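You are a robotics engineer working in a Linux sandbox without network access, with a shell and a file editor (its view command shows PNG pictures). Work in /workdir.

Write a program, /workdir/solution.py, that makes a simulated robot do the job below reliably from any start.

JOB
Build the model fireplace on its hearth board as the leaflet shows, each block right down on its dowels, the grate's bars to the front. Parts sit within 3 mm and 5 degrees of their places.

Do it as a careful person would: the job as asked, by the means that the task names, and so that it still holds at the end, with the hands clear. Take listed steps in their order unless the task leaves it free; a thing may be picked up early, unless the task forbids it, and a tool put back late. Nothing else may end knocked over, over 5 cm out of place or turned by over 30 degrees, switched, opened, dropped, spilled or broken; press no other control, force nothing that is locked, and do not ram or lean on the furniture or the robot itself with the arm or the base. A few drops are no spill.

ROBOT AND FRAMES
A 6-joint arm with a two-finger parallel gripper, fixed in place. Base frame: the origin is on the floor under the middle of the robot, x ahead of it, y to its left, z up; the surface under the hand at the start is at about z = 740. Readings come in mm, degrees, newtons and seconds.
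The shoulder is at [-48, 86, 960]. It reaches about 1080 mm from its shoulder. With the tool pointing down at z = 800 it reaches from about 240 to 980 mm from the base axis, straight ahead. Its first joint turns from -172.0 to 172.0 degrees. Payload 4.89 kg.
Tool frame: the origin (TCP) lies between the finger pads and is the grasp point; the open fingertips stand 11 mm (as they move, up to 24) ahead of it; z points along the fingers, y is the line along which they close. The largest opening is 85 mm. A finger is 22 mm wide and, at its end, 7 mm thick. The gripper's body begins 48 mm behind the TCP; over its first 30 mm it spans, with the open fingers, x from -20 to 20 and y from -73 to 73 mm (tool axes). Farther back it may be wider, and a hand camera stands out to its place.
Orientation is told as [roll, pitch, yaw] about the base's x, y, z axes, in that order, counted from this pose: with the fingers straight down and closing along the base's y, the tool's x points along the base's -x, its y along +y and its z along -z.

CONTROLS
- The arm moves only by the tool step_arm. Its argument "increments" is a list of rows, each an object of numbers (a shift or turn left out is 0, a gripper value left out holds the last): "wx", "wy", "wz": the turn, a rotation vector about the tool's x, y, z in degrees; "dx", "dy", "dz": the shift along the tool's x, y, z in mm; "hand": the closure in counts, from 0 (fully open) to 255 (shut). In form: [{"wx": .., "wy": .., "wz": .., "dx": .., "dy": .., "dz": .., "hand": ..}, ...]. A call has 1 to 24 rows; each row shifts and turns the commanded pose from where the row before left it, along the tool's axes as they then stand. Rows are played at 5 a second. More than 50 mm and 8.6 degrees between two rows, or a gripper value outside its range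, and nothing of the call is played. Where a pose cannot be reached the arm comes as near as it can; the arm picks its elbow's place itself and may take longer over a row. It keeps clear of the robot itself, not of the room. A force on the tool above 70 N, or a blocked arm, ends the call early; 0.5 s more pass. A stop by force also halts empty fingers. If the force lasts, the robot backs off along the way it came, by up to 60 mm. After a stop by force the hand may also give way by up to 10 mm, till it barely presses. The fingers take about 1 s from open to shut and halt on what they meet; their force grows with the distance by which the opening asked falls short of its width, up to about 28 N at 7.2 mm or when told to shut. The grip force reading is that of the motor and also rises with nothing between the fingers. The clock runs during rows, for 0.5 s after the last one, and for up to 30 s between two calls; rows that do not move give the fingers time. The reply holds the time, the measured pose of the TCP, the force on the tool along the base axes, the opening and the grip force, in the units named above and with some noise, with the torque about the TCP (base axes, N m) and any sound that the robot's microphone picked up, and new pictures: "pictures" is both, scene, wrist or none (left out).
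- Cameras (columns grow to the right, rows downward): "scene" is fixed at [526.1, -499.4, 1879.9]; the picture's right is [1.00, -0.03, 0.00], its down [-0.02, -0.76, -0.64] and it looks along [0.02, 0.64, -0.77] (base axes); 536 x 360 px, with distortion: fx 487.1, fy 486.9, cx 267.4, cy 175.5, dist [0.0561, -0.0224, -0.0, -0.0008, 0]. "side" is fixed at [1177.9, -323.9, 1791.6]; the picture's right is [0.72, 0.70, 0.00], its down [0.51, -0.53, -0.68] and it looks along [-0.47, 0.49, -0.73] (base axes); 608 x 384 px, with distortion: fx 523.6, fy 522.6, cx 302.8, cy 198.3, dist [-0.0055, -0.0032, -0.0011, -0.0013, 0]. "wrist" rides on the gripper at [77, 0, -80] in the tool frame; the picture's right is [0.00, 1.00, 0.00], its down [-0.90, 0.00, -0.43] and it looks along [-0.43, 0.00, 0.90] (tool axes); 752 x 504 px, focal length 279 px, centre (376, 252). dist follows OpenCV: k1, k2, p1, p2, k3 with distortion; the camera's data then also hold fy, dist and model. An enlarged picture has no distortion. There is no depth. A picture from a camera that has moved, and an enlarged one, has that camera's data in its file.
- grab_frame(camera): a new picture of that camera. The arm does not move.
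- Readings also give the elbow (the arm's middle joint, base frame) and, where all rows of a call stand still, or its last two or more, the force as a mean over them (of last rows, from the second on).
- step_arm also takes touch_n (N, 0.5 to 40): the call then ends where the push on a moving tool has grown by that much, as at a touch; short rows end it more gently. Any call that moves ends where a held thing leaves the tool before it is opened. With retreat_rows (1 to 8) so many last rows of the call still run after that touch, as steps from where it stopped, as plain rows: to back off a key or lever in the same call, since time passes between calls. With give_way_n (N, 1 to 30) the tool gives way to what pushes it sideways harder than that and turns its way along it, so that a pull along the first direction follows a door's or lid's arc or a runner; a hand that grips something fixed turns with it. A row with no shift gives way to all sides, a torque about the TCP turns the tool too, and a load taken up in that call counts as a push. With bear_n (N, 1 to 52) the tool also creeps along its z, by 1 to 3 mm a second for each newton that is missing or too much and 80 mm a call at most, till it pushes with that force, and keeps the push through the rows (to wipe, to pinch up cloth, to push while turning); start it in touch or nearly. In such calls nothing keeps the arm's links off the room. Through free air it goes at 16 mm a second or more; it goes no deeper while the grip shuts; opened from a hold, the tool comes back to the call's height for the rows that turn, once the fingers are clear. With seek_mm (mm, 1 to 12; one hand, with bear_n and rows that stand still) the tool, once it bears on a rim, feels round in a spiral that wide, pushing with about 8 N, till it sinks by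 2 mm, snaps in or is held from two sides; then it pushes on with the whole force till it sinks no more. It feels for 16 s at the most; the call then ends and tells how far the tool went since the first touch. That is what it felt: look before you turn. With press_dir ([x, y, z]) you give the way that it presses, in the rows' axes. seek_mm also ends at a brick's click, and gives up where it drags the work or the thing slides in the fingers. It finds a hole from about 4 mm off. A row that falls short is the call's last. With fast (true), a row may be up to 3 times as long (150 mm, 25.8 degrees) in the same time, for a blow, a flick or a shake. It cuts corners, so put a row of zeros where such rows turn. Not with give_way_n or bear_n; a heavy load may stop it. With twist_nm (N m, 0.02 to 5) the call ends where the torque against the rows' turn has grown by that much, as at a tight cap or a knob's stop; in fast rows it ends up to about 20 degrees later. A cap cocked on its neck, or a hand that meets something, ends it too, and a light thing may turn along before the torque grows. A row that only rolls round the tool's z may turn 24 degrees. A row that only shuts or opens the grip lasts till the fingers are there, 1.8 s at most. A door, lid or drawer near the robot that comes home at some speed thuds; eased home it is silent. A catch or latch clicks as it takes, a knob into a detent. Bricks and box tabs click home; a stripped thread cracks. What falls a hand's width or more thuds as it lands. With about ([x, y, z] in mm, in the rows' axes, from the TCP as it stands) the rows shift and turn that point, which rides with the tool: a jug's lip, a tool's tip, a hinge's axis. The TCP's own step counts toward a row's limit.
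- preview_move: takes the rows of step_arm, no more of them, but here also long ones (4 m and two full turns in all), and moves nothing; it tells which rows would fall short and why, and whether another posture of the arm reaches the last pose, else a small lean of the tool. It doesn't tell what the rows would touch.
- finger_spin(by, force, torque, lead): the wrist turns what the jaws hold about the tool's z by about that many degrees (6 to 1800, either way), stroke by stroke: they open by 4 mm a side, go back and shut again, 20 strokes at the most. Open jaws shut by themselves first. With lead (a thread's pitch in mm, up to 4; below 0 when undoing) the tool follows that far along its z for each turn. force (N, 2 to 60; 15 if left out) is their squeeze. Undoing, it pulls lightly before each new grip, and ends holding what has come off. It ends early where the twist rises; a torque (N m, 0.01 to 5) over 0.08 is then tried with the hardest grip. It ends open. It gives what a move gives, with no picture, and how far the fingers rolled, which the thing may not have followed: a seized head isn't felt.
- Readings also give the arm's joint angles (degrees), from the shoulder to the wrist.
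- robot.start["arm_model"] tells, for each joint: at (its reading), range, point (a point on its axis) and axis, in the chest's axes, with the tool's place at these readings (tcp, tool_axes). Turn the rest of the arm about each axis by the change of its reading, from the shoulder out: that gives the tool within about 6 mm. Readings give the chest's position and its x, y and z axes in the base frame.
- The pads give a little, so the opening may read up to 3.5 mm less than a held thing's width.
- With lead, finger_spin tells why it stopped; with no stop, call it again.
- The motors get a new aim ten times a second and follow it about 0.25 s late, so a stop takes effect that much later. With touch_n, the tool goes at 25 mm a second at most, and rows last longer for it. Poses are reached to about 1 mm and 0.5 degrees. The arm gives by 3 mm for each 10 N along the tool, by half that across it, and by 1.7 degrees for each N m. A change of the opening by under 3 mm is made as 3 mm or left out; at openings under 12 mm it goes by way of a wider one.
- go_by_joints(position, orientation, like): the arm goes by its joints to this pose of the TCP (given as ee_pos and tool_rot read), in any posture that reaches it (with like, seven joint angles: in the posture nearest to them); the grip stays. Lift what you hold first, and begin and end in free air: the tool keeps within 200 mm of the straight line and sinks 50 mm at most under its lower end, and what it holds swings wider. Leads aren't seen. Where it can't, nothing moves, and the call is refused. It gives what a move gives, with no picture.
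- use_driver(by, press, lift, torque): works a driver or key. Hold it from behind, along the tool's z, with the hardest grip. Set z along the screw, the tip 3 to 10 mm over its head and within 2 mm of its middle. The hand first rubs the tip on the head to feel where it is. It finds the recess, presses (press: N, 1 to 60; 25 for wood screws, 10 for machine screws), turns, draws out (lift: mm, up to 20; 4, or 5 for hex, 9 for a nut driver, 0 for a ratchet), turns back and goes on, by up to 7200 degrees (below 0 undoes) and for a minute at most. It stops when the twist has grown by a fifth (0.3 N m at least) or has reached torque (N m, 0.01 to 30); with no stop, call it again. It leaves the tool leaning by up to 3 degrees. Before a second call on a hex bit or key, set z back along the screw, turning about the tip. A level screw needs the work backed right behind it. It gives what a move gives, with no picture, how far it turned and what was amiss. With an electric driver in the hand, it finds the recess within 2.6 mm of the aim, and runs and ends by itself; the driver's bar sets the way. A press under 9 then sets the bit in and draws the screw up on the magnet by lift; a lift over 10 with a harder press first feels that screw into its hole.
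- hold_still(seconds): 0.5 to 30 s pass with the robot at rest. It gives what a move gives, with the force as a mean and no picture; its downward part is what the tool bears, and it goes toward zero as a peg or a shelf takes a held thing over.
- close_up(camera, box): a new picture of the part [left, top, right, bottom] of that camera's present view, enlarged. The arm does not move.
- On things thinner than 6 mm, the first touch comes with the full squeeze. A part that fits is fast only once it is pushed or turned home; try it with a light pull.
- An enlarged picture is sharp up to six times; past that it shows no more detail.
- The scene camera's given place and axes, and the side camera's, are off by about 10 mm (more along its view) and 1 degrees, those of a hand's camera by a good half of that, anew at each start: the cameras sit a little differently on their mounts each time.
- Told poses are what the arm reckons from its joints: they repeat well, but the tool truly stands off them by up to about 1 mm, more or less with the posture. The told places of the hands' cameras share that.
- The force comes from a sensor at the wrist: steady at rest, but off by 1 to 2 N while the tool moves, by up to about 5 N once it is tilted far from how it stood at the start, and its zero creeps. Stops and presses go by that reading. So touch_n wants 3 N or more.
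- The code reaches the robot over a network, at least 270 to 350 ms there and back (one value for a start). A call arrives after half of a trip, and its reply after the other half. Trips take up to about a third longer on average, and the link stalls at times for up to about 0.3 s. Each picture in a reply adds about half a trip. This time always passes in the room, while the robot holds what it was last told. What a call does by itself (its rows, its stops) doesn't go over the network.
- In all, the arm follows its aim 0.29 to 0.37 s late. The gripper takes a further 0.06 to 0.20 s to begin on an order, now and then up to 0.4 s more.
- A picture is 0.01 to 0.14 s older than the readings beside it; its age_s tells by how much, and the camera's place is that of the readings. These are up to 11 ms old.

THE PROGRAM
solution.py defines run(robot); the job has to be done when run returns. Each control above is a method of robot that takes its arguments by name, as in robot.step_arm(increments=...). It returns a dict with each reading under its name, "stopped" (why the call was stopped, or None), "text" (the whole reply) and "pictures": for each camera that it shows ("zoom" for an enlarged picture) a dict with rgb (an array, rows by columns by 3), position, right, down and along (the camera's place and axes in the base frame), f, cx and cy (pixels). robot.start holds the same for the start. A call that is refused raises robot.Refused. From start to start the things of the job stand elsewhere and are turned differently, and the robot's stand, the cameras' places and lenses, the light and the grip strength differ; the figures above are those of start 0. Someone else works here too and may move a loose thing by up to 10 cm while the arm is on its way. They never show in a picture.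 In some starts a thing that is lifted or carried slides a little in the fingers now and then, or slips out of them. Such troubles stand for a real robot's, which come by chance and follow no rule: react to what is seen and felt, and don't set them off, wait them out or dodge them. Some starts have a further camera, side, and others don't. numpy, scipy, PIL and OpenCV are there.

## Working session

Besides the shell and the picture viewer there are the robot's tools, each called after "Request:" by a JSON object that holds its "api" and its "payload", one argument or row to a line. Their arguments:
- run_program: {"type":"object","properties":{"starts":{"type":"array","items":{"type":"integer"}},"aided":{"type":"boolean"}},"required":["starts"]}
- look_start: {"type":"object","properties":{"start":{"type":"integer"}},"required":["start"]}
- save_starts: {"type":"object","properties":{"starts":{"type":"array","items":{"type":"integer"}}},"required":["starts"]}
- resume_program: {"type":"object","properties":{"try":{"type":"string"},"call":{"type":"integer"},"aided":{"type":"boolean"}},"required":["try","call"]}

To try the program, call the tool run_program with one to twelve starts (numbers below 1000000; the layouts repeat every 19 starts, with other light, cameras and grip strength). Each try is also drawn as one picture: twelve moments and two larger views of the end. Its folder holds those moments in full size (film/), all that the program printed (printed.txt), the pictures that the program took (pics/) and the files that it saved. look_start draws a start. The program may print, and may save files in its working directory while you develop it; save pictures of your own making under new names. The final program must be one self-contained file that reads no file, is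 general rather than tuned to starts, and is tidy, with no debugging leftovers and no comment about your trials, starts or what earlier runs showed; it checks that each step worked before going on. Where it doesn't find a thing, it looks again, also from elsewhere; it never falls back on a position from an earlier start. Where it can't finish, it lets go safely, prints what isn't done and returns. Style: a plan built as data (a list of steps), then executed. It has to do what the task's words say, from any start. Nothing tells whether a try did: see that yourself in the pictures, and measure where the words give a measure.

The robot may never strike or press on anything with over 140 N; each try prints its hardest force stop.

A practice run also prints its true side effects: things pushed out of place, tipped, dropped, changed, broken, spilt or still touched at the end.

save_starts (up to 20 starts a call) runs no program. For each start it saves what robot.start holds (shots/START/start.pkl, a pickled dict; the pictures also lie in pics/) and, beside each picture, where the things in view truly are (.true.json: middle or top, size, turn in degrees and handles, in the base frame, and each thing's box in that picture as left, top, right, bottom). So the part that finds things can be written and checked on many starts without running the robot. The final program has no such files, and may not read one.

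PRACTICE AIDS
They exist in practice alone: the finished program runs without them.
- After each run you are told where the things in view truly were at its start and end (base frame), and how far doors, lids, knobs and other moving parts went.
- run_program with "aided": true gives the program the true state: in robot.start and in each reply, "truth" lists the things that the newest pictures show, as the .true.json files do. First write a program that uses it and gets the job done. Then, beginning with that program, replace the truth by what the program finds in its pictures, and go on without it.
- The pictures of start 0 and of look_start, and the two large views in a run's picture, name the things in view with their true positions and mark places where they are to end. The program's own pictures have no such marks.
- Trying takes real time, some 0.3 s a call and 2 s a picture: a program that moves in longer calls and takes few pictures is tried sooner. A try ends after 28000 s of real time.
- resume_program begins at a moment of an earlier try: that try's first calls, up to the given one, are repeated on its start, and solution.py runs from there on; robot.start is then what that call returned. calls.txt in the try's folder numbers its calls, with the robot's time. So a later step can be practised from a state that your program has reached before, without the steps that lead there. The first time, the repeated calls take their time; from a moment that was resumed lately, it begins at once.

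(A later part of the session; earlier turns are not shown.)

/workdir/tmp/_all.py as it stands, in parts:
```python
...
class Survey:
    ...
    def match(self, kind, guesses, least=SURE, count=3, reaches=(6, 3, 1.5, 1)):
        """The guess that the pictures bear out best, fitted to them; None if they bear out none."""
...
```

```bash
cd /workdir && sed -n '/^ 26 c110/,/^ 47 /p' runs/047_start426/log.txt | cut -c1-220; echo; sed -n '/^ 58 c216/,$p' runs/047_start425/log.txt | cut -c1-220; echo; sed -n '/^ 46 c140/,/^ 68 /p' runs/047_start429/log.txt | cut -c1-220; cat tmp/sheet.py; cat src/45_search.py
```

```text
 26 c110 == right pier 0.00 [180.0, -61.0, -0.0, -15.4, 0.0, 24.6, 38.5, 89.4, -10.0, -0.0, 0.0] 
 27 c112 lookout    0.00 [] 
 28 c115 pre        0.86 [-0.0, 0.1, 0.3, 0.2, 0.0, -0.0, 20.0] true-est(tool) [-0.7, -0.3, 1.4] yaw -89 tilt 90
 29 c118 grip       0.20 [-0.1, -0.0, 0.1, -0.1, -0.1, -0.1] 
 30 c122 held       0.15 [-11.1, 0.0, 4.0, 0.0, -13.0, 0.0] true-est(tool) [-16.8, 0.6, 1.5] yaw 1 tilt 8
 31 c122 TROUBLE a pose is out of reach 0.00 [] 
 32 c123 TROUBLE there is no free way for the hand 0.00 [] 
 33 c124 TROUBLE there is no free way for the hand 0.00 [] 
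 34 c127 held       0.15 [5.6, 0.0, 14.3, 0.0, 0.9, 0.0] true-est(tool) [-37.0, -0.3, -0.8] yaw 0 tilt 22
 35 c128 TROUBLE stopped in row 24: the force on the tool changed by as much as was asked; the commanded pose now lies on the row's line, as far along as the tool got 0.00 [] 
 36 c131 held       0.19 [-15.2, 0.0, 12.9, 0.0, -11.8, 0.0] true-est(tool) [-14.9, -0.1, -6.5] yaw 0 tilt 3
 37 c133 TROUBLE stopped in row 1: the force on the tool changed by as much as was asked; the commanded pose now lies on the row's line, as far along as the tool got 0.00 [] 
 38 c137 held       0.28 [-17.4, 0.0, 11.4, 0.0, -11.6, 0.0] true-est(tool) [-12.4, -0.8, -5.5] yaw 0 tilt 10
 39 c140 settle     0.57 [-1.0, 0.2, -0.2, 0.1, -0.1, -0.1] 
 40 c141 settle     0.42 [-0.7, 0.4, 0.2, 0.0, -0.3, -0.0] 
 41 c142 settle     0.29 [-0.8, 0.1, 0.2, 0.0, -0.3, -0.2] 
 42 c143 stand      1.00 [10.9] 
 43 c163 survey     10.00 [9.0, 6.2, 8.3, 8.0, 7.4, 7.4, 8.9, 8.0, 9.3, 8.4, 9.0, 8.1] 
 44 c172 fallen brick pier 0.79 [7.8, -0.0, 0.0, 10.0] true-est(tool) [-1.1, 0.0, 0.8] yaw -0 tilt 0
 45 c172 survey     11.00 [9.0, 6.2, 8.3, 8.0, 7.4, 7.4, 8.9, 8.0, 9.3, 8.4, 9.0, 8.1, 7.5] 
 46 c172 == right pier 1.00 [-90.0, -0.0, 0.0, 0.0, 0.0, 75.7, 50.0, 50.0, 0.0, 0.0, 10.0] 
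 47 c174 lookout    195.00 [195.0] 

 58 c216 DOWELGRIP wide chimney block row 19 of 19 0.00 [0.0] 
 59 c216 TROUBLE fall 0.00 [] 
 60 c233 survey     8.00 [9.8, 6.9, 8.9, 7.9, 7.2, 8.8, 7.2, 6.8, 7.9, 7.8] 
 61 c243 fallen wide chimney block 0.72 [6.7, -10.0, -0.0, 0.1] true-est(tool) [-1.6, -0.5, -4.5] yaw 34 tilt 0
 62 c243 survey     9.00 [9.8, 6.9, 8.9, 7.9, 7.2, 8.8, 7.2, 6.8, 7.9, 7.8, 7.2] 
 63 c243 == wide chimney block 0.00 [-180.0, -61.0, 0.0, -26.0, -0.0, 31.2, 43.3, 61.4, -10.0, -0.0, 0.0] 
 64 c245 lookout    0.00 [] 
 65 c248 pre        0.72 [0.0, -0.4, 1.1, 0.1, 0.0, -0.0, 20.0] true-est(tool) [-5.0, 0.4, -0.9] yaw -90 tilt 0
 66 c251 grip       -0.10 [-0.8, -0.0, -0.1, -0.0, 0.0, -0.0] 
 67 c255 held       0.87 [-0.0, 0.0, 0.0, 0.0, 0.0, 0.0] true-est(tool) [-5.2, 0.3, -1.0] yaw -46 tilt 90
 68 c257 settle     0.47 [0.5, 0.3, 0.4, -0.0, -0.3, 0.3] 
 69 c258 settle     0.72 [0.4, -0.6, 0.3, -0.0, -0.3, 0.3] 
 70 c259 settle     0.36 [-0.2, 0.4, 0.5, 0.1, -0.3, 0.2] 
 71 c260 stand      1.00 [0.9] 
 72 c262 == wide chimney block 1.00 [-90.0, -0.0, 0.0, 0.0, 0.0, 49.5, 50.0, 50.0, 0.0, 0.0, 10.0] 
 73 c265 lookout    158.00 [158.0] 
 74 c265 TROUBLE something has been moved 0.00 [] 
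 75 c282 survey     9.00 [9.1, 6.9, 8.5, 6.9, 6.1, 6.1, 9.5, 7.8, 7.2, 9.1, 8.9] 
 76 c282 == wide chimney block 1.00 [-90.0, -0.0, 0.0, 0.0, 0.0, 49.5, 50.0, 50.0, 0.0, 0.0, 10.0] 
 77 c284 lookout    174.00 [174.0] 
 78 c287 pre        0.67 [0.7, -1.5, 0.0, 0.0, 0.0, 1.7, 20.0] true-est(tool) [0.7, -4.0, 2.8] yaw -1 tilt 90
 79 c289 TROUBLE the fingers met something on their way to the wide chimney block 0.00 [] 
 80 c308 survey     7.00 [10.0, 6.9, 8.7, 7.5, 9.3, 8.8, 7.2, 9.6, 8.1] 
 81 c321 fallen wide chimney block 0.75 [7.3, 10.0, 0.0, 0.0] true-est(tool) [-0.1, -0.3, -0.4] yaw 26 tilt 90
 82 c321 fallen slim chimney block 0.00 [0.0, -9.5, -3.3, 0.2] true-est(tool) [696.7, -27.5, 200.9] yaw -33 tilt 0
 83 c321 fallen slim chimney block 0.24 [1.5, 10.0, 0.4, 0.2] true-est(tool) [905.5, -14.8, 171.6] yaw -56 tilt 0
 84 c327 fallen slim chimney block 0.24 [2.1, 9.9, -0.9, 0.8] true-est(tool) [-139.1, 289.0, -163.5] yaw 30 tilt 0
 85 c331 fallen slim chimney block 0.22 [1.5, 9.9, -1.0, 1.1] true-est(tool) [-139.0, 287.1, -166.6] yaw 40 tilt 0
 86 c339 fallen slim chimney block 0.78 [6.8, -0.1, -0.1, 10.0] true-est(tool) [0.3, -0.2, -0.3] yaw -0 tilt 0
 87 c339 survey     9.00 [10.0, 6.9, 8.7, 7.5, 9.3, 8.8, 7.2, 9.6, 8.1, 6.8, 7.4] 
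 88 c339 == wide chimney block 0.00 [-0.0, -61.0, -0.0, 26.0, 0.0, 31.2, 43.3, 61.4, 10.0, 0.0, 0.0] 
 89 c342 lookout    0.00 [] 
 90 c345 pre        0.94 [-0.0, 0.2, 0.2, 0.1, 0.0, 0.0, 20.0] true-est(tool) [-0.5, -0.4, 0.0] yaw -90 tilt 90
 91 c348 grip       -0.10 [-0.2, -0.3, 0.1, -0.0, -0.2, -0.1] 
    stop c351: stopped in row 24: the held thing left the tool; the commanded pose is now the measured one [-305.   -8.   72.]
 92 c351 TROUBLE stopped in row 24: the held thing left the tool; the commanded pose is now the measured one 0.00 [] 
    stop c352: stopped in row 1: the held thing left the tool; the commanded pose is now the measured one [-265.  -22.   42.]
 93 c369 survey     8.00 [9.3, 7.0, 8.9, 6.6, 7.3, 8.8, 7.6, 7.4, 8.8, 7.8] 

 46 c140 == wide chimney block 1.00 [-90.0, -0.0, 0.0, 0.0, 0.0, 49.5, 50.0, 50.0, 0.0, 0.0, 10.0] 
 47 c142 lookout    0.00 [] 
 48 c145 pre        0.85 [-0.5, -0.6, 0.0, 0.0, 0.0, -0.2, 20.0] true-est(tool) [0.2, -0.1, 0.6] yaw -0 tilt 0
 49 c148 grip       0.00 [0.1, 0.5, -0.1, -0.2, 0.1, -0.1] 
 50 c159 DOWELGRIP wide chimney block row 8 of 16 0.00 [0.0] 
 51 c159 TROUBLE fall 0.00 [] 
 52 c177 survey     8.00 [10.0, 6.4, 8.7, 6.9, 7.5, 8.7, 7.5, 7.4, 8.4, 7.8] 
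 53 c186 fallen wide chimney block 0.44 [4.0, 0.0, 0.0, 10.0] true-est(tool) [0.4, 0.3, 0.3] yaw 0 tilt 0
 54 c189 fallen wide chimney block 0.37 [2.5, 10.0, -0.0, 0.0] true-est(tool) [-85.3, 175.0, -137.1] yaw 72 tilt 0
 55 c199 fallen wide chimney block 0.60 [0.3, -5.5, -8.3, 0.2] true-est(tool) [-174.3, -237.6, 245.0] yaw 2 tilt 0
 56 c208 fallen wide chimney block 0.52 [2.8, 6.3, -3.6, -6.9] true-est(tool) [-147.9, -257.8, 216.6] yaw 90 tilt 0
 57 c217 fallen wide chimney block 0.33 [1.1, 9.6, 2.5, 1.2] true-est(tool) [-261.2, -115.5, 170.1] yaw 78 tilt 0
 58 c227 fallen wide chimney block 0.27 [0.0, 3.1, -9.5, -0.3] true-est(tool) [355.3, -46.0, 216.5] yaw 24 tilt 0
 59 c236 fallen wide chimney block 0.50 [2.2, -1.5, -9.9, -0.6] true-est(tool) [214.0, -367.8, 343.0] yaw 90 tilt 0
 60 c245 fallen wide chimney block 0.00 [0.7, 7.9, 2.8, -5.5] true-est(tool) [273.1, -108.2, 302.5] yaw -86 tilt 0
 61 c245 survey     8.00 [10.0, 6.4, 8.7, 6.9, 7.5, 8.7, 7.5, 7.4, 8.4, 7.8] 
 62 c245 TROUBLE a wide chimney block is not in sight 0.00 [] 
 63 c262 survey     8.00 [9.8, 6.7, 8.4, 7.1, 7.5, 9.2, 7.8, 7.5, 7.9, 8.6] 
 64 c273 fallen wide chimney block 0.82 [7.9, -0.0, 0.1, 10.0] true-est(tool) [0.3, 0.4, 0.3] yaw 0 tilt 0
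 65 c273 survey     9.00 [9.8, 6.7, 8.4, 7.1, 7.5, 9.2, 7.8, 7.5, 7.9, 8.6, 7.8] 
 66 c273 == wide chimney block 1.00 [-90.0, -0.0, 0.0, 0.0, 0.0, 49.5, 50.0, 50.0, 0.0, 0.0, 10.0] 
 67 c275 lookout    0.00 [] 
 68 c278 pre        0.95 [0.0, -0.4, 0.0, 0.0, 0.0, -0.1, 20.0] true-est(tool) [0.1, 0.3, 0.6] yaw 0 tilt 0
import sys,os,cv2,numpy as np
d=sys.argv[1]; a,b=int(sys.argv[2]),int(sys.argv[3]); W=int(sys.argv[4]) if len(sys.argv)>4 else 320
fs=sorted([f for f in os.listdir(d+'/pics') if f.endswith('.png') and a<=int(f.split('_')[0])<=b],key=lambda f:int(f.split('_')[0]))
H=W*2//3; ims=[]
for f in fs:
    im=cv2.imread(d+'/pics/'+f); s=min(W/im.shape[1],H/im.shape[0]); im=cv2.resize(im,None,fx=s,fy=s,interpolation=cv2.INTER_AREA)
    c=np.zeros((H,W,3),np.uint8); c[:im.shape[0],:im.shape[1]]=im[:H,:W]; cv2.putText(c,f.split('_')[0],(4,16),0,.55,(0,255,255),2); ims.append(c)
n=1600//W
while len(ims)%n: ims.append(np.zeros((H,W,3),np.uint8))
cv2.imwrite('tmp/o.png',np.vstack([np.hstack(ims[i:i+n]) for i in range(0,len(ims),n)]))
print(len(fs))
# ---------------------------------------------------------------- finding things

GLIMPSE, FAINT, SURE, CLEAR = 0.3, 0.42, 0.5, 0.6


class Grid:
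    """A level grid round a frame's origin, onto which pictures are laid at any height."""

    def __init__(self, frame, length, depth, cell):
        self.cell = cell
        self.shape = int(length / cell), int(depth / cell)
        self.frame = frame @ pose(-length / 2, -depth / 2)

    def lay(self, view, image, height=0.0, outside=0):
        seen = inverse(view.pose) @ raised(self.frame, height)
        focal = view.focal * view.camera.zoom
        lens = np.array([[focal, 0, view.centre[0]], [0, focal, view.centre[1]], [0, 0, 1]])
        warp = lens @ (seen[:3, [0, 1, 3]] * [self.cell, self.cell, 1])
        return cv2.warpPerspective(image.astype(np.float32), warp, self.shape, borderValue=outside,
                                   flags=cv2.INTER_NEAREST | cv2.WARP_INVERSE_MAP)

    def place(self, column, row, turn):
        return self.frame @ pose(column * self.cell, row * self.cell, rz=turn)

    def outline(self, mask):
        """The pose, length and width of the least rectangle round a mask."""
        (column, row), (length, width), turn = cv2.minAreaRect(cv2.findNonZero(mask.astype(np.uint8)))
        if length < width:
            length, width, turn = width, length, turn + 90
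        return self.place(column, row, turn), (length + 1) * self.cell, (width + 1) * self.cell

    def rectangles(self, area, length, width, count, rim=np.inf, edges=None):
        """The poses at which a rectangle, or its rim alone, best fits a map of areas and one of edges."""
        reach = int((np.hypot(length, width) / 2 + 12) / self.cell)
        x, y = np.mgrid[-reach:reach + 1, -reach:reach + 1][::-1] * self.cell
        turns = np.arange(0, 180, np.clip(300 / max(length, width), 2, 15))
        size = [fft.next_fast_len(n + reach) for n in area.shape]
        maps = [fft.fft2(m, size) for m in ([area] if edges is None else [area, edges])]
        best, turn = np.zeros((2, *area.shape), np.float32)
        for angle in turns:
            c, s = np.cos(np.radians(angle)), np.sin(np.radians(angle))
            along, across = np.abs(c * x + s * y) - length / 2, np.abs(c * y - s * x) - width / 2
            out = np.maximum(along, across)
            inner, outer, line = (out < -1) & (out > -rim), (out > 2) & (out < 9), np.exp(-(out / self.cell) ** 2)
            kernels = [inner / inner.sum() - 0.6 * outer / outer.sum(),
                       2 * line / line.sum() * np.sign(along - across) * complex(c, -s) ** 2]
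            score = fft.ifft2(sum(m * fft.fft2(k.astype(np.complex64), size) for m, k in zip(maps, kernels)))
            score = score.real[reach:, reach:][:area.shape[0], :area.shape[1]]
            turn[score > best] = angle
            best = np.maximum(best, score)
        for _ in range(count):
            _, score, _, (column, row) = cv2.minMaxLoc(best)
            if score > 0.25:
                yield self.place(column, row, turn[row, column])
            cv2.circle(best, (column, row), int((min(length, width) / 4 + 4) / self.cell), 0, -1)


def blobs(mask, least):
    """The connected pieces of a mask with at least so many cells, the largest first."""
    count, labels, stats, _ = cv2.connectedComponentsWithStats(mask.astype(np.uint8))
    areas = stats[:, cv2.CC_STAT_AREA]
    return [labels == k for k in sorted(range(1, count), key=lambda k: -areas[k]) if areas[k] >= least]


def crowding(values):
    """How many of some lengths lie near each mm, counted from the least."""
    return np.convolve(np.bincount(np.int32(values - values.min())), np.hanning(13), "same")


def bounds(values):
    """Where some lengths crowd near the least of them, and near the greatest."""
    return np.array([side * (min(side * values) + crowding(side * values)[:40].argmax()) for side in (1, -1)])


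def find_table(views, height):
    """The table and the walls round it, from the straight edges of the wood that the views show.

    Broad stretches of wood give its front and back; between those, narrow ones count too, for its ends.
    """
    grid = Grid(pose(400, 0, height), 2400, 2400, 4.0)
    wood = np.uint8(sum(grid.lay(view, view.bare_table) for view in views) > 0)

    def rim(breadth):
        pieces = blobs(cv2.morphologyEx(wood, cv2.MORPH_OPEN, disc(breadth)), 1500)
        if not pieces:
            raise Trouble("the table is not in sight")
        rows, columns = np.nonzero(cv2.morphologyEx(np.uint8(np.any(pieces, axis=0)), cv2.MORPH_GRADIENT, disc(3)))
        return apply(grid.frame, np.c_[columns, rows, 0 * rows] * grid.cell)

    broad = rim(21)
    turn = max(np.arange(0, 90, 0.1), key=lambda turn: sum(
        np.square(crowding(values)).sum() for values in apply(pose(rz=-turn), broad).T[:2]))
    frame = max((pose(z=height, rz=turn + quarter) for quarter in range(0, 360, 90)),
                key=lambda frame: apply(inverse(frame), broad)[:, 1].min())
    sides, narrow = bounds(apply(inverse(frame), broad)[:, 1]), apply(inverse(frame), rim(3))
    ends = bounds(narrow[(narrow[:, 1] > sides[0]) & (narrow[:, 1] < sides[1]), 0])
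    return [Thing(kind, frame @ pose(ends.mean(), sides.mean())) for kind in furniture(np.ptp(ends), np.ptp(sides))]


def inside(table, points):
    """How far points lie within the table's edges."""
    return (table.kind.body[1, :2] - np.abs(apply(inverse(table.pose), points)[..., :2])).min(-1)


def ground(things, points):
    """The height of the topmost thing under each point; the table comes first."""
    probes = Boxes([pose(*point[:2]) for point in points], np.zeros((len(points), 3)))
    return np.maximum(probes.lifts(Boxes.joined([t.boxes for t in things])), things[0].pose[2, 3])


def best_views(views, point, count):
    """The views that show a point largest and most nearly from above."""
    showing = [v for v in views if v.shows(v.pixels(point), 15)]
    return sorted(showing, key=lambda v: -v.scale(point) * unit(v.pose[:3, 3] - point)[2] ** 4)[:count]


def find_hearth(views, table, kind):
    """The hearth board by its red rim, and its front by the slab that lies on it."""
    grid = Grid(table.pose, *table.kind.size[:2], 4.0)
    fits = []
    for view in views:
        rim = (view.colour[..., 1] > 0.06) & (view.colour[..., 0] > -0.05)
        for at in grid.rectangles(grid.lay(view, rim, HEARTH.size[2]), *HEARTH.size[:2], 1, rim=20):
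            fits += [fit([view], Thing(kind, at @ pose(rz=turn)), [table], (10, 6, 3, 1.5),
                         (10, 10, 8, 1, 1, 5)) for turn in (0, 180)]
    hearth, sure = max(fits, key=lambda f: f[1], default=(None, 0))
    if sure < SURE:
        raise Trouble("the hearth board is not in sight")
    return Thing(kind, pose(*hearth.pose[:2, 3], table.pose[2, 3], rz=heading(hearth.pose[:, 0])))


def first_sight(camera, views, table):
    """The bare hearth board, with the camera calibrated on it; from other guesses of its mount if need be."""
    fits = []
    for shift in itertools.product((0, -12, 12), repeat=2):
        camera.mount = pose(*shift)
        hearth = find_hearth(views, table, HEARTH)
        fits.append((calibrate(camera, views, hearth, [table], 1e-3), camera.mount, hearth))
        if fits[-1][0] > CLEAR:
            break
    _, camera.mount, hearth = max(fits, key=lambda f: f[0])
    return hearth


class Fall:
    """The search for a fallen part: many poses, each let down on what is there, are tried on the views."""

    STRIDE = 4

    def __init__(self, views, known, kind, place):
        self.known, self.kind, self.place = known[:1] + known[2:], kind, place
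        self.views = sorted(best_views(views, place, len(views)), key=lambda view: -view.scale(place))[:6]
        self.maps = [self.evidence(view) for view in self.views]
        self.grid = Grid(pose(*place[:2]), 480, 480, 4.0)
        cells = [self.grid.place(column, row, 0)[:3, 3] for row, column in np.ndindex(self.grid.shape)]
        self.ground = cv2.erode(np.float32(ground(self.known, cells)).reshape(self.grid.shape), disc(3))
        marks = np.array(list(itertools.product((-1, -0.8, -0.4, 0, 0.4, 0.8, 1), repeat=3)))
        marks = marks[np.isin((np.abs(marks) == 1).sum(1), (1, 2))]
        self.points, self.outward = marks * kind.size / 2, np.trunc(marks)
        on_edge = np.abs(self.outward).sum(1) == 2
        spans = np.where(self.outward, 1, np.array(kind.size) / 5).prod(1)
        self.area, self.length = spans * ~on_edge, spans * on_edge
        self.along = (self.outward == 0) * on_edge[:, None]

    def evidence(self, view):
        """Coarse maps: the odds for the part against what is known there, that thing's distance, and edges."""
        rows, columns = np.mgrid[0:view.shape[1]:self.STRIDE, 0:view.shape[0]:self.STRIDE]
        solids, depth = view.cast(np.c_[columns.ravel(), rows.ravel()].astype(float), self.known)
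        names = finishes(solids)
        colour = cv2.blur(view.colour, (self.STRIDE,) * 2)[rows, columns].reshape(-1, 3)

        def like(finish):
            return np.exp(-0.5 * np.square((colour - finish) / [0.1, 0.07, 0.55]).sum(1))

        usual = like([FINISH[name] for name in names])
        own = np.max([like(FINISH[name]) for name in set(finishes(self.kind.solids)) - {"wood", "log", "hole"}], 0)
        odds = (own - usual) / (own + usual + 0.05) * (np.isfinite(depth) & ~np.isin(names, ("hand", "paper")))
        edges = cv2.GaussianBlur(view.edges(2.0), (0, 0), 2.0)[rows, columns]
        return np.float32(np.dstack([np.c_[odds, np.minimum(depth, 2000)].reshape(edges.shape), edges]))

    def sunk(self, points):
        """How far the deepest of some points lies under the top of what is there."""
        cells = apply(inverse(self.grid.frame), points)[..., :2] / self.grid.cell
        return (View.sample(self.ground, cells.round()) - points[..., 2]).max(-1)

    def tried(self, poses):
        """Let poses of the part's middle down till they touch. Returns how far the views bear each out."""
        turns = poses[:, :3, :3].transpose(0, 2, 1)
        total = 100 * np.minimum(inside(self.known[0], poses[:, :3, 3]) - 10, 0)
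        points = self.points @ turns + poses[:, None, :3, 3]
        rise = self.sunk(points)
        poses[:, 2, 3] += rise
        points[..., 2] += rise[:, None]
        for view, maps in zip(self.views, self.maps):
            sight = view.pose[:3, 3] - points
            distance = np.linalg.norm(sight, axis=2)
            facing = (sight @ poses[:, :3, :3] * self.outward).max(2) / distance
            pixels = view.pixels(points)
            odds, depth, *edge = np.moveaxis(View.sample(maps, pixels / self.STRIDE), 2, 0)
            x, y = np.moveaxis(unit(view.pixels(points + self.along @ turns) - pixels), 2, 0)
            lined = edge[0] * (y * y - x * x) - edge[1] * 2 * x * y
            seen = (facing > 0) & (distance < depth + 6)
            total = total + (seen * facing * odds) @ self.area + 8 * (seen * lined) @ self.length
        return total

    def likeliest(self, spread):
        """The pose of the part's bulk, by random steps uphill from many beginnings."""
        random = np.random.default_rng(0)
        rests = itertools.islice(itertools.cycle(self.kind.all_rests), 2000)
        poses = np.array([pose(rz=random.uniform(0, 360)) @ rest for rest in rests] * 2)
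        poses[2000:, :3, :3] = Rotation.random(2000, random).as_matrix()
        poses[:, :3, 3] = self.place + random.normal(0, spread, (len(poses), 3))
        scores = np.concatenate([self.tried(some) for some in np.split(poses, 4)])
        for keep, reach in zip(np.geomspace(200, 10, 24).astype(int), np.geomspace(10, 1, 24)):
            steps = random.normal(0, reach, (800 // keep * keep, 6))
            steps[:keep] = steps[random.random(steps.shape) < 0.5] = 0
            poses = np.tile(poses[np.argsort(-scores)[:keep]], (800 // keep, 1, 1))
            poses[:, :3, :3] = Rotation.from_rotvec(1.5 * steps[:, 3:], True).as_matrix() @ poses[:, :3, :3]
            poses[:, :3, 3] += steps[:, :3]
            scores = self.tried(poses).reshape(-1, keep)
            poses, scores = poses[scores.argmax(0) * keep + np.arange(keep)], scores.max(0)
        return poses[scores.argmax()] @ pose(*-self.kind.body.mean(0))


class Survey:
    """What stands on the table, from the space that the views leave when the bare top is cut away."""

    LEVELS = [*range(0, 88, 4), *range(88, 200, 12)]

    def __init__(self, views, known, likely):
        self.views, self.known, self.likely = [], list(known), list(likely)
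        self.table = known[0]
        self.grid = Grid(self.table.pose, *self.table.kind.size[:2], 2.0)
        self.heights = np.full(self.grid.shape[::-1], self.LEVELS[-1])
        self.add(views)

    def add(self, views):
        self.views += views
        for view in views:
            bare = cv2.erode(view.bare_table, disc(3))
            for below, height in itertools.pairwise(self.LEVELS):
                self.heights[(self.heights >= height) & (self.grid.lay(view, bare, height) > 0)] = below

    def unexplained(self, height):
        """For each cell, how many views show something unknown at a height."""
        return sum(self.grid.lay(v, v.unexplained(self.known), height) for v in self.views)

    def layer(self, height, beside):
        """At a height: the share of the views that show something unknown, and their edges there."""
        area, edges, count = 0, 0, 0.5
        for view in self.views:
            free = 1 - view.silhouette(beside + [view.hand])
            laid = self.grid.lay(view, np.dstack([view.lines, view.unexplained(self.known), free]), height)
            turn = np.exp(2j * np.radians(heading(view.pose[:3, 0] @ self.grid.frame[:3, :3])))
            edges = edges + (laid[..., 0] - 1j * laid[..., 1]) * laid[..., 3] * np.complex64(turn)
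            area, count = area + laid[..., 2], count + laid[..., 3]
        return area / count, edges / count

    def match(self, kind, guesses, least=SURE, count=3, reaches=(6, 3, 1.5, 1)):
        """The guess that the pictures bear out best, fitted to them; None if they bear out none."""
        things = [t for t in self.likely if t.kind is kind] + [Thing(kind, at) for at in guesses]
        fits = [fit(best_views(self.views, t.middle, count), t, self.known, reaches) for t in things]
        taken = Boxes.joined([t.boxes for t in self.known[2:]])
        for thing, sure in sorted(fits, key=lambda f: -f[1]):
            if sure > least and thing.boxes.gap(taken) > -DOWEL - 1:
                note_sure(thing, sure)
                self.known.append(thing)
                return thing
        return None

    def guesses(self, kind):
        """Where a part that stands upright may be, by its top face."""
        length, width, height = kind.size
        area, edges = self.layer(height, self.known[2:])
        return [at @ pose(rz=turn) for at in self.grid.rectangles(area, length, width, 3, edges=edges)
                for turn in range(0, 360 // len(kind.turns), 180 if abs(length - width) > 8 else 90)]

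    def locate(self, kind, place):
        """Roughly where a part lies that has fallen far or near from a place."""
        return Fall(self.views, self.known, kind, place).likeliest(75)[:3, 3]

    def propose(self, kind, place):
        """Add how a part most likely lies at a place to the poses that are worth trying."""
        fall = Fall(self.views, self.known, kind, place)
        at, views, known = fall.likeliest(35), fall.views[:4], fall.known
        flips = [Thing(kind, at @ flip) for flip in kind.flips]
        depths = np.array([fall.sunk(flip.points) for flip in flips])
        fits = dict(fit(views, flip, known, (4, 2, 1.5, 1), ANYHOW)
                    for flip in itertools.compress(flips, depths < depths.min() + DOWEL - 2))
        part = right_way_up(views, list(fits), known)
        sure = fits[part]
        level = moved(lying(kind, part.pose)[0], np.r_[part.middle[:2], ground(known, [part.middle])])
        flat, flat_sure = fit(views, Thing(kind, level), known, (2, 1.5, 1))
        note("fallen " + kind.name, None, part, sure, [10 * flat_sure, *part.pose[2, :3] * 10])
        part = flat if apart(level, part.pose)[1] < 4 and flat_sure > 0.7 * sure else part
        if self.stands_out(part, views):
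            self.likely.append(part)

    def stands_out(self, part, views):
        """Whether enough of a part's edges show where it is seen against the table, and not beyond its edge."""
        views = [view for view in views if np.isfinite(view.cast(view.pixels([part.middle]), [self.table])[1][0])]
        return tally(outlines(views, part, self.known, 1.5), part, 0.9)[0] > 24

    def find_fixtures(self):
        """The roll of tape, and the leaflet by the front of its foot, as the table behind it can't be seen."""
        length, depth, _ = LEAFLET.size
        feet = [at @ pose(rz=180 * (at[:3, 1] @ self.table.pose[:3, 1] < 0)) @ pose(y=depth / 4)
                for at in self.grid.rectangles(np.float32(self.heights > 0), length, depth / 2, 3)]
        self.match(LEAFLET, feet, SURE, 8, (14, 8, 4))
        self.match(TAPE, self.guesses(TAPE), FAINT, 3, (14, 8, 4, 2))

    def leftovers(self, views=2):
        """The spots where at least so many views show something unknown."""
        unknown = np.uint8((self.heights > 0) & (self.unexplained(6) >= views))
        return blobs(cv2.morphologyEx(cv2.morphologyEx(unknown, cv2.MORPH_CLOSE, disc(3)), cv2.MORPH_OPEN, disc(5)), 30)

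    def clutter(self):
        """Boxes round whatever else stands on the table; a small spot is low, or under a part its shadow."""
        solids, level = [], self.table.pose[2, 3]
        for blob in self.leftovers():
            at, size, _ = self.grid.outline(blob)
            if size < 45 and ground(self.known[:1] + self.known[2:], [at[:3, 3]]) > level + 1:
                continue
            for low, high in [(0, 30), (30, 60), (60, 90), (90, 200)]:
                if low < 2 * size and (blob & (self.heights > low)).sum() > 20:
                    at, length, width = self.grid.outline(blob & (self.heights > low))
                    solids.append(Solid("stone", corners(block(length + 10, width + 10, high)), at))
        return [Thing(Kind("clutter", (0, 0, 0), solids), np.eye(4))] if solids else []
```

```bash
cd /workdir && cat > tmp/t90.py <<'EOF'
import glob,re,numpy as np
R=[]
for f in sorted(glob.glob('runs/0[2-4]*_start*/log.txt')):
    if int(f[5:8])<27: continue
    step=''
    for l in open(f):
        m=re.match(r'\s*(\d+) c(\d+) == (.*?) +([01]).00',l)
        if m: step=m.group(3)+' '+m.group(4)
        m=re.match(r'\s*(\d+) c(\d+) held +([\d.-]+) (\[.*?\]) true-est\(tool\) (\[.*?\]) yaw (\S+) tilt (\S+)',l)
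        if m: R.append((float(m.group(3)),np.linalg.norm(eval(m.group(5))),f[5:-8],m.group(1),step,eval(m.group(4)),m.group(5),m.group(7)))
print(len(R))
s=np.array([r[0] for r in R]); e=np.array([r[1] for r in R])
for a,b in zip([0,.15,.2,.25,.3,.35,.4,.5,.6,.8],[.15,.2,.25,.3,.35,.4,.5,.6,.8,9]):
    k=(s>=a)&(s<b); print(a,b,k.sum(),'err>3:',(e[k]>3).sum(),'err>6:',(e[k]>6).sum())
for r in R:
    if r[0]<.3 or r[1]>8: print('%.2f %.1f'%r[:2],*r[2:5],r[5][::2],*r[6:])
EOF
python3 tmp/t90.py | cut -c1-150 | head -90
```

```text
2027
0 0.15 0 err>3: 0 err>6: 0
0.15 0.2 3 err>3: 3 err>6: 3
0.2 0.25 2 err>3: 0 err>6: 0
0.25 0.3 11 err>3: 6 err>6: 3
0.3 0.35 14 err>3: 1 err>6: 1
0.35 0.4 25 err>3: 0 err>6: 0
0.4 0.5 119 err>3: 5 err>6: 0
0.5 0.6 222 err>3: 6 err>6: 1
0.6 0.8 896 err>3: 20 err>6: 12
0.8 9 735 err>3: 5 err>6: 2
0.60 15.9 027_start58 209 right pier 1 [3.4, -5.2, 14.7] [-15.2, 1.2, 4.6] 2
0.28 1.0 029_start203 228 chimney pot 1 [0.0, 0.0, 0.0] [0.1, 0.3, -1.0] 0
0.29 3.4 031_start316 78 right log rack 0 [-2.7, 0.2, 13.2] [-0.7, 0.2, 3.3] 90
0.29 6.5 031_start316 85 right log rack 0 [-9.3, 8.0, 13.4] [5.3, 0.1, -3.8] 76
0.21 1.9 031_start316 104 right log rack 0 [-0.9, 0.9, -0.4] [1.3, 0.1, -1.4] 180
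0.21 1.8 031_start316 118 right log rack 0 [0.0, 0.0, 0.0] [0.4, -0.2, -1.7] 90
0.27 0.9 035_start332 206 chimney pot 1 [0.0, 0.0, 0.0] [-0.8, 0.1, 0.3] 0
0.27 1.3 035_start332 211 chimney pot 1 [-0.6, 0.6, 1.5] [-0.7, 1.0, 0.3] 0
0.29 0.7 035_start335 178 chimney pot 1 [0.0, 0.0, 0.0] [-0.3, 0.6, 0.0] 0
0.29 0.4 035_start341 192 chimney pot 1 [0.0, 0.0, 0.0] [-0.3, 0.2, 0.1] 0
0.27 5.6 036_start343 94 right pier 1 [2.9, 15.6, -8.6] [0.4, -0.2, 5.6] 6
0.28 4.1 036_start343 100 right pier 1 [1.3, 17.7, -7.1] [2.2, -0.5, -3.4] 13
0.27 20.8 037_start346 38 left log rack 0 [-8.9, 6.3, -2.0] [-11.4, 4.4, 16.8] 0
0.65 11.3 037_start352 188 wall panel 0 [-2.1, 8.6, 11.4] [-1.7, 0.1, -11.2] 90
0.15 16.9 047_start426 30 right pier 0 [-11.1, 4.0, -13.0] [-16.8, 0.6, 1.5] 8
0.15 37.0 047_start426 34 right pier 0 [5.6, 14.3, 0.9] [-37.0, -0.3, -0.8] 22
0.19 16.3 047_start426 36 right pier 0 [-15.2, 12.9, -11.8] [-14.9, -0.1, -6.5] 3
0.28 13.6 047_start426 38 right pier 0 [-17.4, 11.4, -11.6] [-12.4, -0.8, -5.5] 10
```

```bash
cd /workdir && sed -n 1,322p src/40_vision.py
```

```text
# ---------------------------------------------------------------- pictures

def log_colour(rgb, blur=0.8):
    logs = np.log(cv2.GaussianBlur(rgb.astype(np.float32), (0, 0), blur) + 8)
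    yellow = logs[..., 1] - logs[..., 2]
    return np.dstack([yellow, logs[..., 0] - logs[..., 1] - 0.42 * yellow, logs[..., 1]])


def shades(colour):
    """Colours in units that mix in a straight line across a blurred edge."""
    yellow, red, light = np.moveaxis(np.asarray(colour, np.float32), -1, 0)
    r, g, b = np.exp(light + red + 0.42 * yellow), np.exp(light), np.exp(light - yellow)
    return np.stack([(g - b) / 0.1, (r - g - 0.42 * (g - b)) / 0.08, g / 0.25], -1)


def disc(size):
    return cv2.getStructuringElement(cv2.MORPH_ELLIPSE, (size, size))


@dataclass
class Camera:
    """What is learnt about the wrist camera: its mount's error, its lens and the table's colour."""

    mount: np.ndarray = field(default_factory=lambda: np.eye(4))
    zoom: float = 0.9985
    wood: np.ndarray = None

    def learn_wood(self, pictures):
        colours = np.vstack([log_colour(p["rgb"])[::4, ::4].reshape(-1, 3) for p in pictures])
        wood = (colours[:, 0] > 0.22) & (np.abs(colours[:, 1]) < 0.13) & (colours[:, 2] > 4.3)
        if wood.mean() < 0.02:
            raise Trouble("the table is not in sight")
        self.wood = np.median(colours[wood], axis=0)


class View:
    """A wrist picture, with the hand as it stood."""

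    def __init__(self, camera, picture, hand=None):
        self.camera = camera
        self.hand = hand
        self.focal = picture["f"]
        self.centre = np.array([picture["cx"], picture["cy"]]) - 0.5
        self.shape = np.array(picture["rgb"].shape[1::-1])
        left, _, right = np.linalg.svd(np.stack([picture[k] for k in ("right", "down", "along")], 1))
        self.told = pose(*picture["position"])
        self.told[:3, :3] = left @ right
        self.colour = (log_colour(picture["rgb"]) - camera.wood).astype(np.float32)
        self.shades = shades(self.colour)

    @property
    def pose(self):
        return self.told @ self.camera.mount

    def pixels(self, points):
        seen = apply(inverse(self.pose), points)
        return seen[..., :2] / np.maximum(seen[..., 2:], 1.0) * self.focal * self.camera.zoom + self.centre

    def rays(self, pixels):
        flat = (pixels - self.centre) / (self.focal * self.camera.zoom)
        return unit(np.c_[flat, np.ones(len(flat))]) @ self.pose[:3, :3].T

    def shows(self, pixels, border=0):
        return ((pixels >= border) & (pixels <= self.shape - 1 - border)).all(-1)

    def scale(self, point):
        """Pixels to a mm at a point."""
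        return self.focal / max(apply(inverse(self.pose), point)[2], 1.0)

    @staticmethod
    def sample(image, pixels, outside=0):
        grid = pixels.reshape(len(pixels), -1, 2).astype(np.float32)
        found = cv2.remap(image, grid, None, cv2.INTER_LINEAR, borderValue=(outside,) * 4)
        return found.reshape(pixels.shape[:-1] + image.shape[2:])

    def bare_table(self):
        """The pixels that show the table top."""
        yellow, red, light = cv2.split(self.colour)
        wood = (np.abs(yellow) < 0.12) & (np.abs(red) < 0.06) & (light > -0.7)
        if wood.mean() > 0.1:
            yellow, red, light = (c - np.median(c[wood]) for c in (yellow, red, light))
        size = 2 * int(self.focal / 65) + 1
        groove = cv2.morphologyEx(light, cv2.MORPH_BLACKHAT, disc(size))
        glare = 0.45 * np.maximum(light, 0)
        other = (yellow < -0.12 - glare) | (yellow > 0.4) | (red > 0.13) | (light < -0.95) | (groove > 0.14)
        return 1 - cv2.morphologyEx(other.astype(np.uint8), cv2.MORPH_CLOSE, disc(size))

    def silhouette(self, things):
        mask = np.zeros(self.shape[::-1], np.uint8)
        back = inverse(self.pose)
        for thing in things:
            for solid in thing.kind.solids:
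                points = apply(back @ thing.pose, solid.points)
                near, far = points[points[:, 2] < 20], points[points[:, 2] >= 20]
                if len(far):
                    share = (20 - near[:, None, 2:]) / (far[:, 2:] - near[:, None, 2:])
                    cut = (near[:, None] + share * (far - near[:, None])).reshape(-1, 3)
                    pixels = self.pixels(apply(self.pose, np.vstack([far, cut])))
                    cv2.fillConvexPoly(mask, cv2.convexHull(pixels.round().astype(np.int32)), 1)
        return mask

    def unexplained(self, things):
        """The pixels that show neither the bare table, which comes first, nor any of the things."""
        table, *others = things
        size = 2 * int(self.focal / 130) + 1
        known = cv2.dilate(self.silhouette(others + ([self.hand] if self.hand else [])), disc(size))
        return cv2.erode(self.silhouette([table]), disc(3 * size)) & (1 - known) & (1 - self.bare_table)

    def cast(self, pixels, things):
        """The solid that each pixel shows (None for the background), and how far off it is."""
        rays = self.rays(pixels)
        nearest = np.full(len(rays), np.inf)
        solids = np.full(len(rays), None)
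        low, high = pixels.min(0), pixels.max(0)
        for thing in things + ([self.hand] if self.hand else []):
            outline = self.pixels(thing.points)
            if (outline.max(0) < low).any() or (outline.min(0) > high).any():
                continue
            back = inverse(thing.pose)
            origin, turned_rays = apply(back, self.pose[:3, 3]), rays @ back[:3, :3].T
            for solid in thing.kind.solids:
                depth = solid.hit(origin, turned_rays)
                solids[depth < nearest] = solid
                nearest = np.minimum(nearest, depth)
        return solids, nearest

    def edges(self, blur):
        """For each pixel how clear an edge it lies on, and that edge's direction at twice its angle."""
        smooth = cv2.GaussianBlur(self.colour * np.float32([2, 2, 1]), (0, 0), blur)
        across, down = (cv2.Sobel(smooth, -1, dx, 1 - dx, scale=blur / 8) for dx in (1, 0))
        both = np.dstack([(across ** 2 - down ** 2).sum(2), 2 * (across * down).sum(2)])
        strength = np.sqrt(np.linalg.norm(both, axis=2, keepdims=True))
        return both / (strength + 1e-6) / (strength + 0.05)

    def lines(self):
        return self.edges(self.focal / 280)


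def finishes(solids):
    return np.array([s.finish if s else "stone" for s in solids])


def shades_of(solids):
    return shades([FINISH[name] for name in finishes(solids)])


@dataclass
class Outline:
    """Points on a part's visible edges, and where the picture shows those edges."""

    view: View
    points: np.ndarray
    normals: np.ndarray
    contrast: np.ndarray
    hollow: np.ndarray
    marks: np.ndarray = None
    found: np.ndarray = None

    @classmethod
    def of(cls, view, thing, others):
        points, normals, owners = [], [], []
        spacing = np.clip(max(thing.kind.size) * view.scale(thing.middle) / 6, 3, 7)
        for solid in thing.kind.solids:
            pixels = view.pixels(apply(thing.pose, solid.points))
            ring = cv2.convexHull(pixels.astype(np.float32), returnPoints=False)[:, 0]
            sides = pixels[np.roll(ring, -1)] - pixels[ring]
            counts = np.linalg.norm(sides, axis=1) / (1.5 if solid.finish == "hole" else spacing)
            due = np.cumsum(np.minimum(counts, 24)).round().astype(int)
            for a, b, along, count in zip(ring, np.roll(ring, -1), sides, np.diff(due, prepend=0)):
                share = (np.arange(count)[:, None] + 0.5) / max(count, 1)
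                points += list(solid.points[a] + share * (solid.points[b] - solid.points[a]))
                normals += [unit(np.array([along[1], -along[0]]))] * count
                owners += [solid] * count
        points, normals = np.reshape(points, (-1, 3)), np.reshape(normals, (-1, 2))
        pixels = view.pixels(apply(thing.pose, points))
        keep = view.shows(pixels, 3)
        if not keep.any():
            return cls(view, points[keep], normals[keep], points[keep], keep[keep])
        beside = np.vstack([pixels - 0.8 * normals, pixels + 1.5 * normals])
        inner, outer = np.split(view.cast(beside, [thing] + others)[0], 2)
        contrast = shades_of(outer) - shades_of(inner)
        keep &= (inner == np.array(owners)) & (finishes(outer) != "hand")
        keep &= np.linalg.norm(contrast, axis=1) > 1.2
        return cls(view, points[keep], normals[keep], contrast[keep], finishes(inner)[keep] == "hole")

    def search(self, at, reach):
        """Look along each normal for the change of colour that is due there; a hole may be light or dark."""
        pixels = self.view.pixels(apply(at, self.points))
        steps = np.arange(-np.ceil(reach) - 1, np.ceil(reach) + 1.5)
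        tangents = self.normals[:, ::-1] * [1, -1]
        grid = (pixels[:, None, None] + steps[:, None, None] * self.normals[:, None, None]
                + np.array([-1.0, 0.0, 1.0])[:, None] * tangents[:, None, None])
        colour = View.sample(self.view.shades, grid, np.nan).mean(2)
        profile = np.einsum("nsc,nc->ns", colour, unit(self.contrast))
        rise = np.nan_to_num(profile[:, 2:] - profile[:, :-2])
        rise /= np.linalg.norm(self.contrast, axis=1, keepdims=True)
        rise[self.hollow] = 2 * np.abs(rise[self.hollow])
        best = np.argmax(rise * np.exp(-0.7 * (steps[1:-1] / reach) ** 2), axis=1)
        best = np.clip(best, 1, rise.shape[1] - 2)
        before, peak, after = (rise[np.arange(len(best)), best + k] for k in (-1, 0, 1))
        bend = np.minimum(before - 2 * peak + after, -1e-6)
        offset = steps[best + 1] + np.clip(0.5 * (before - after) / bend, -1, 1)
        self.marks = pixels + offset[:, None] * self.normals
        self.found = (peak > 0.12) & (peak >= before) & (peak >= after)

    def misfit(self, at):
        """How far the found edges lie from the part's edges, in pixels."""
        error = ((self.view.pixels(apply(at, self.points)) - self.marks) * self.normals).sum(1)
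        return error[self.found]


def outlines(views, thing, others, reach):
    """The thing's outline in each view that shows it, sought within reach (mm)."""
    seen = [Outline.of(view, thing, others) for view in views]
    seen = [o for o in seen if len(o.points) >= 6]
    for outline in seen:
        outline.search(thing.pose, max(reach * outline.view.scale(thing.middle), 2.5))
    return seen


def tally(seen, thing, tolerance):
    """How many edge points the pictures show within tolerance (mm), and how many are due; holes count double."""
    near = due = 0
    for outline in seen:
        weights = 1 + outline.hollow
        limit = max(1.2, tolerance * outline.view.scale(thing.middle))
        near += weights[outline.found] @ (np.abs(outline.misfit(thing.pose)) < limit)
        due += weights.sum()
    return near, due


def support(seen, thing, tolerance):
    """The share of the due edges that the pictures show."""
    near, due = tally(seen, thing, tolerance)
    return near / max(due, 12)


def shading(view, thing, others):
    """How well the light and dark of a part's finishes agree with a view; 0 if it has only one."""
    outline = view.pixels(thing.points)
    pixels = np.dstack(np.meshgrid(*np.linspace(outline.min(0), outline.max(0), 70).T)).reshape(-1, 2)
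    solids = view.cast(pixels, [thing] + others)[0]
    own = view.shows(pixels) & [solid in thing.kind.solids for solid in solids]
    due = [FINISH[name][2] for name in finishes(solids[own])]
    return np.corrcoef(due, View.sample(view.colour, pixels[own])[:, 2])[0, 1] if len(set(due)) > 1 else 0.0


def right_way_up(views, ways, others):
    """Of some ways for a part to fill one space, the one whose holes and dowels the views bear out best."""
    counts = [tally(outlines(views, way, others, 1.5), way, 0.9) for way in ways]
    return ways[np.argmax([3 * near - due for near, due in counts])]


def solve(errors, spread, softness):
    """Robust Gauss-Newton for a few numbers, each held near zero by its spread."""
    values = np.zeros(len(spread))
    for _ in range(5):
        now = errors(values)
        slope = np.stack([(errors(values + step) - now) / 1e-3 for step in 1e-3 * np.eye(len(spread))], 1)
        weight = 1 / (softness ** 2 + now ** 2)
        hold = 1 / np.square(spread)
        values -= np.linalg.solve((slope.T * weight) @ slope + np.diag(hold),
                                  (slope.T * weight) @ now + hold * values)
    return values


LEVEL = (10, 10, 0, 0, 0, 15)
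ANYHOW = (3, 3, 3, 3, 3, 3)


def fit(views, thing, others, reaches=(6, 3, 1.5, 0.8), freedom=LEVEL):
    """The thing moved onto its edges in the views, and how well they bear it out.

    freedom tells how far it may shift along and turn about the base's axes.
    """
    free = np.flatnonzero(freedom)
    pivot = pose(*thing.middle)
    held = inverse(pivot) @ thing.pose
    total = np.zeros(6)

    def placed(change):
        values = total.copy()
        values[free] += change
        return pivot @ pose(*values) @ held

    for reach in reaches:
        seen = outlines(views, thing, others, reach)
        if sum(o.found.sum() for o in seen) < 8:
            return thing, 0.0
        softness = max(0.5, reach * np.mean([o.view.scale(thing.middle) for o in seen]) / 4)
        total[free] += solve(lambda change: np.concatenate([o.misfit(placed(change)) for o in seen]),
                             np.array(freedom, float)[free], softness)
        thing = Thing(thing.kind, placed(0.0))
    reach = max(reaches[-1], 1.5)
    return thing, support(outlines(views, thing, others, reach), thing, 0.6 * reach)


def calibrate(camera, views, hearth, others, rise):
    """Move the camera's mount and the hearth, its height within rise, till the views agree. Returns how well."""
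    def errors(change):
        camera.mount, camera.zoom = mount @ pose(*change[:6]), zoom + change[6] / 100
        hearth.pose = at @ pose(*change[7:10], rz=change[10])
        return np.concatenate([o.misfit(hearth.pose) for o in seen])

    for reach in (16, 10, 6, 3, 1.5, 1, 0.8):
        for _ in range(6):
            seen = outlines(views, hearth, others, reach)
            if len(seen) < 3:
                return 0.0
            mount, zoom, at = camera.mount, camera.zoom, hearth.pose
            found = solve(errors, [5, 5, 8, 0.6, 0.6, 0.6, 0.02, 10, 10, rise, 3], max(0.5, reach / 2))
            errors(found)
            if np.abs(found).max() < reach / 12:
                break
    return support(seen, hearth, 0.5)


PALM = np.cos(np.radians(63))
```

```bash
cd /workdir && ls runs/047_start425/pics | head -3; grep -n "close_up" runs/047_start425/calls.txt | awk -F'[: ]' '$2>=214 && $2<=262 {printf "%s ", $2}'; echo; python3 tmp/sheet.py runs/047_start425 233 290 320
```

```text
000_scene.json
000_scene.png
000_side.json
216 219 221 223 225 227 229 231 233 236 238 240 243 245 248 252 255 
18
```

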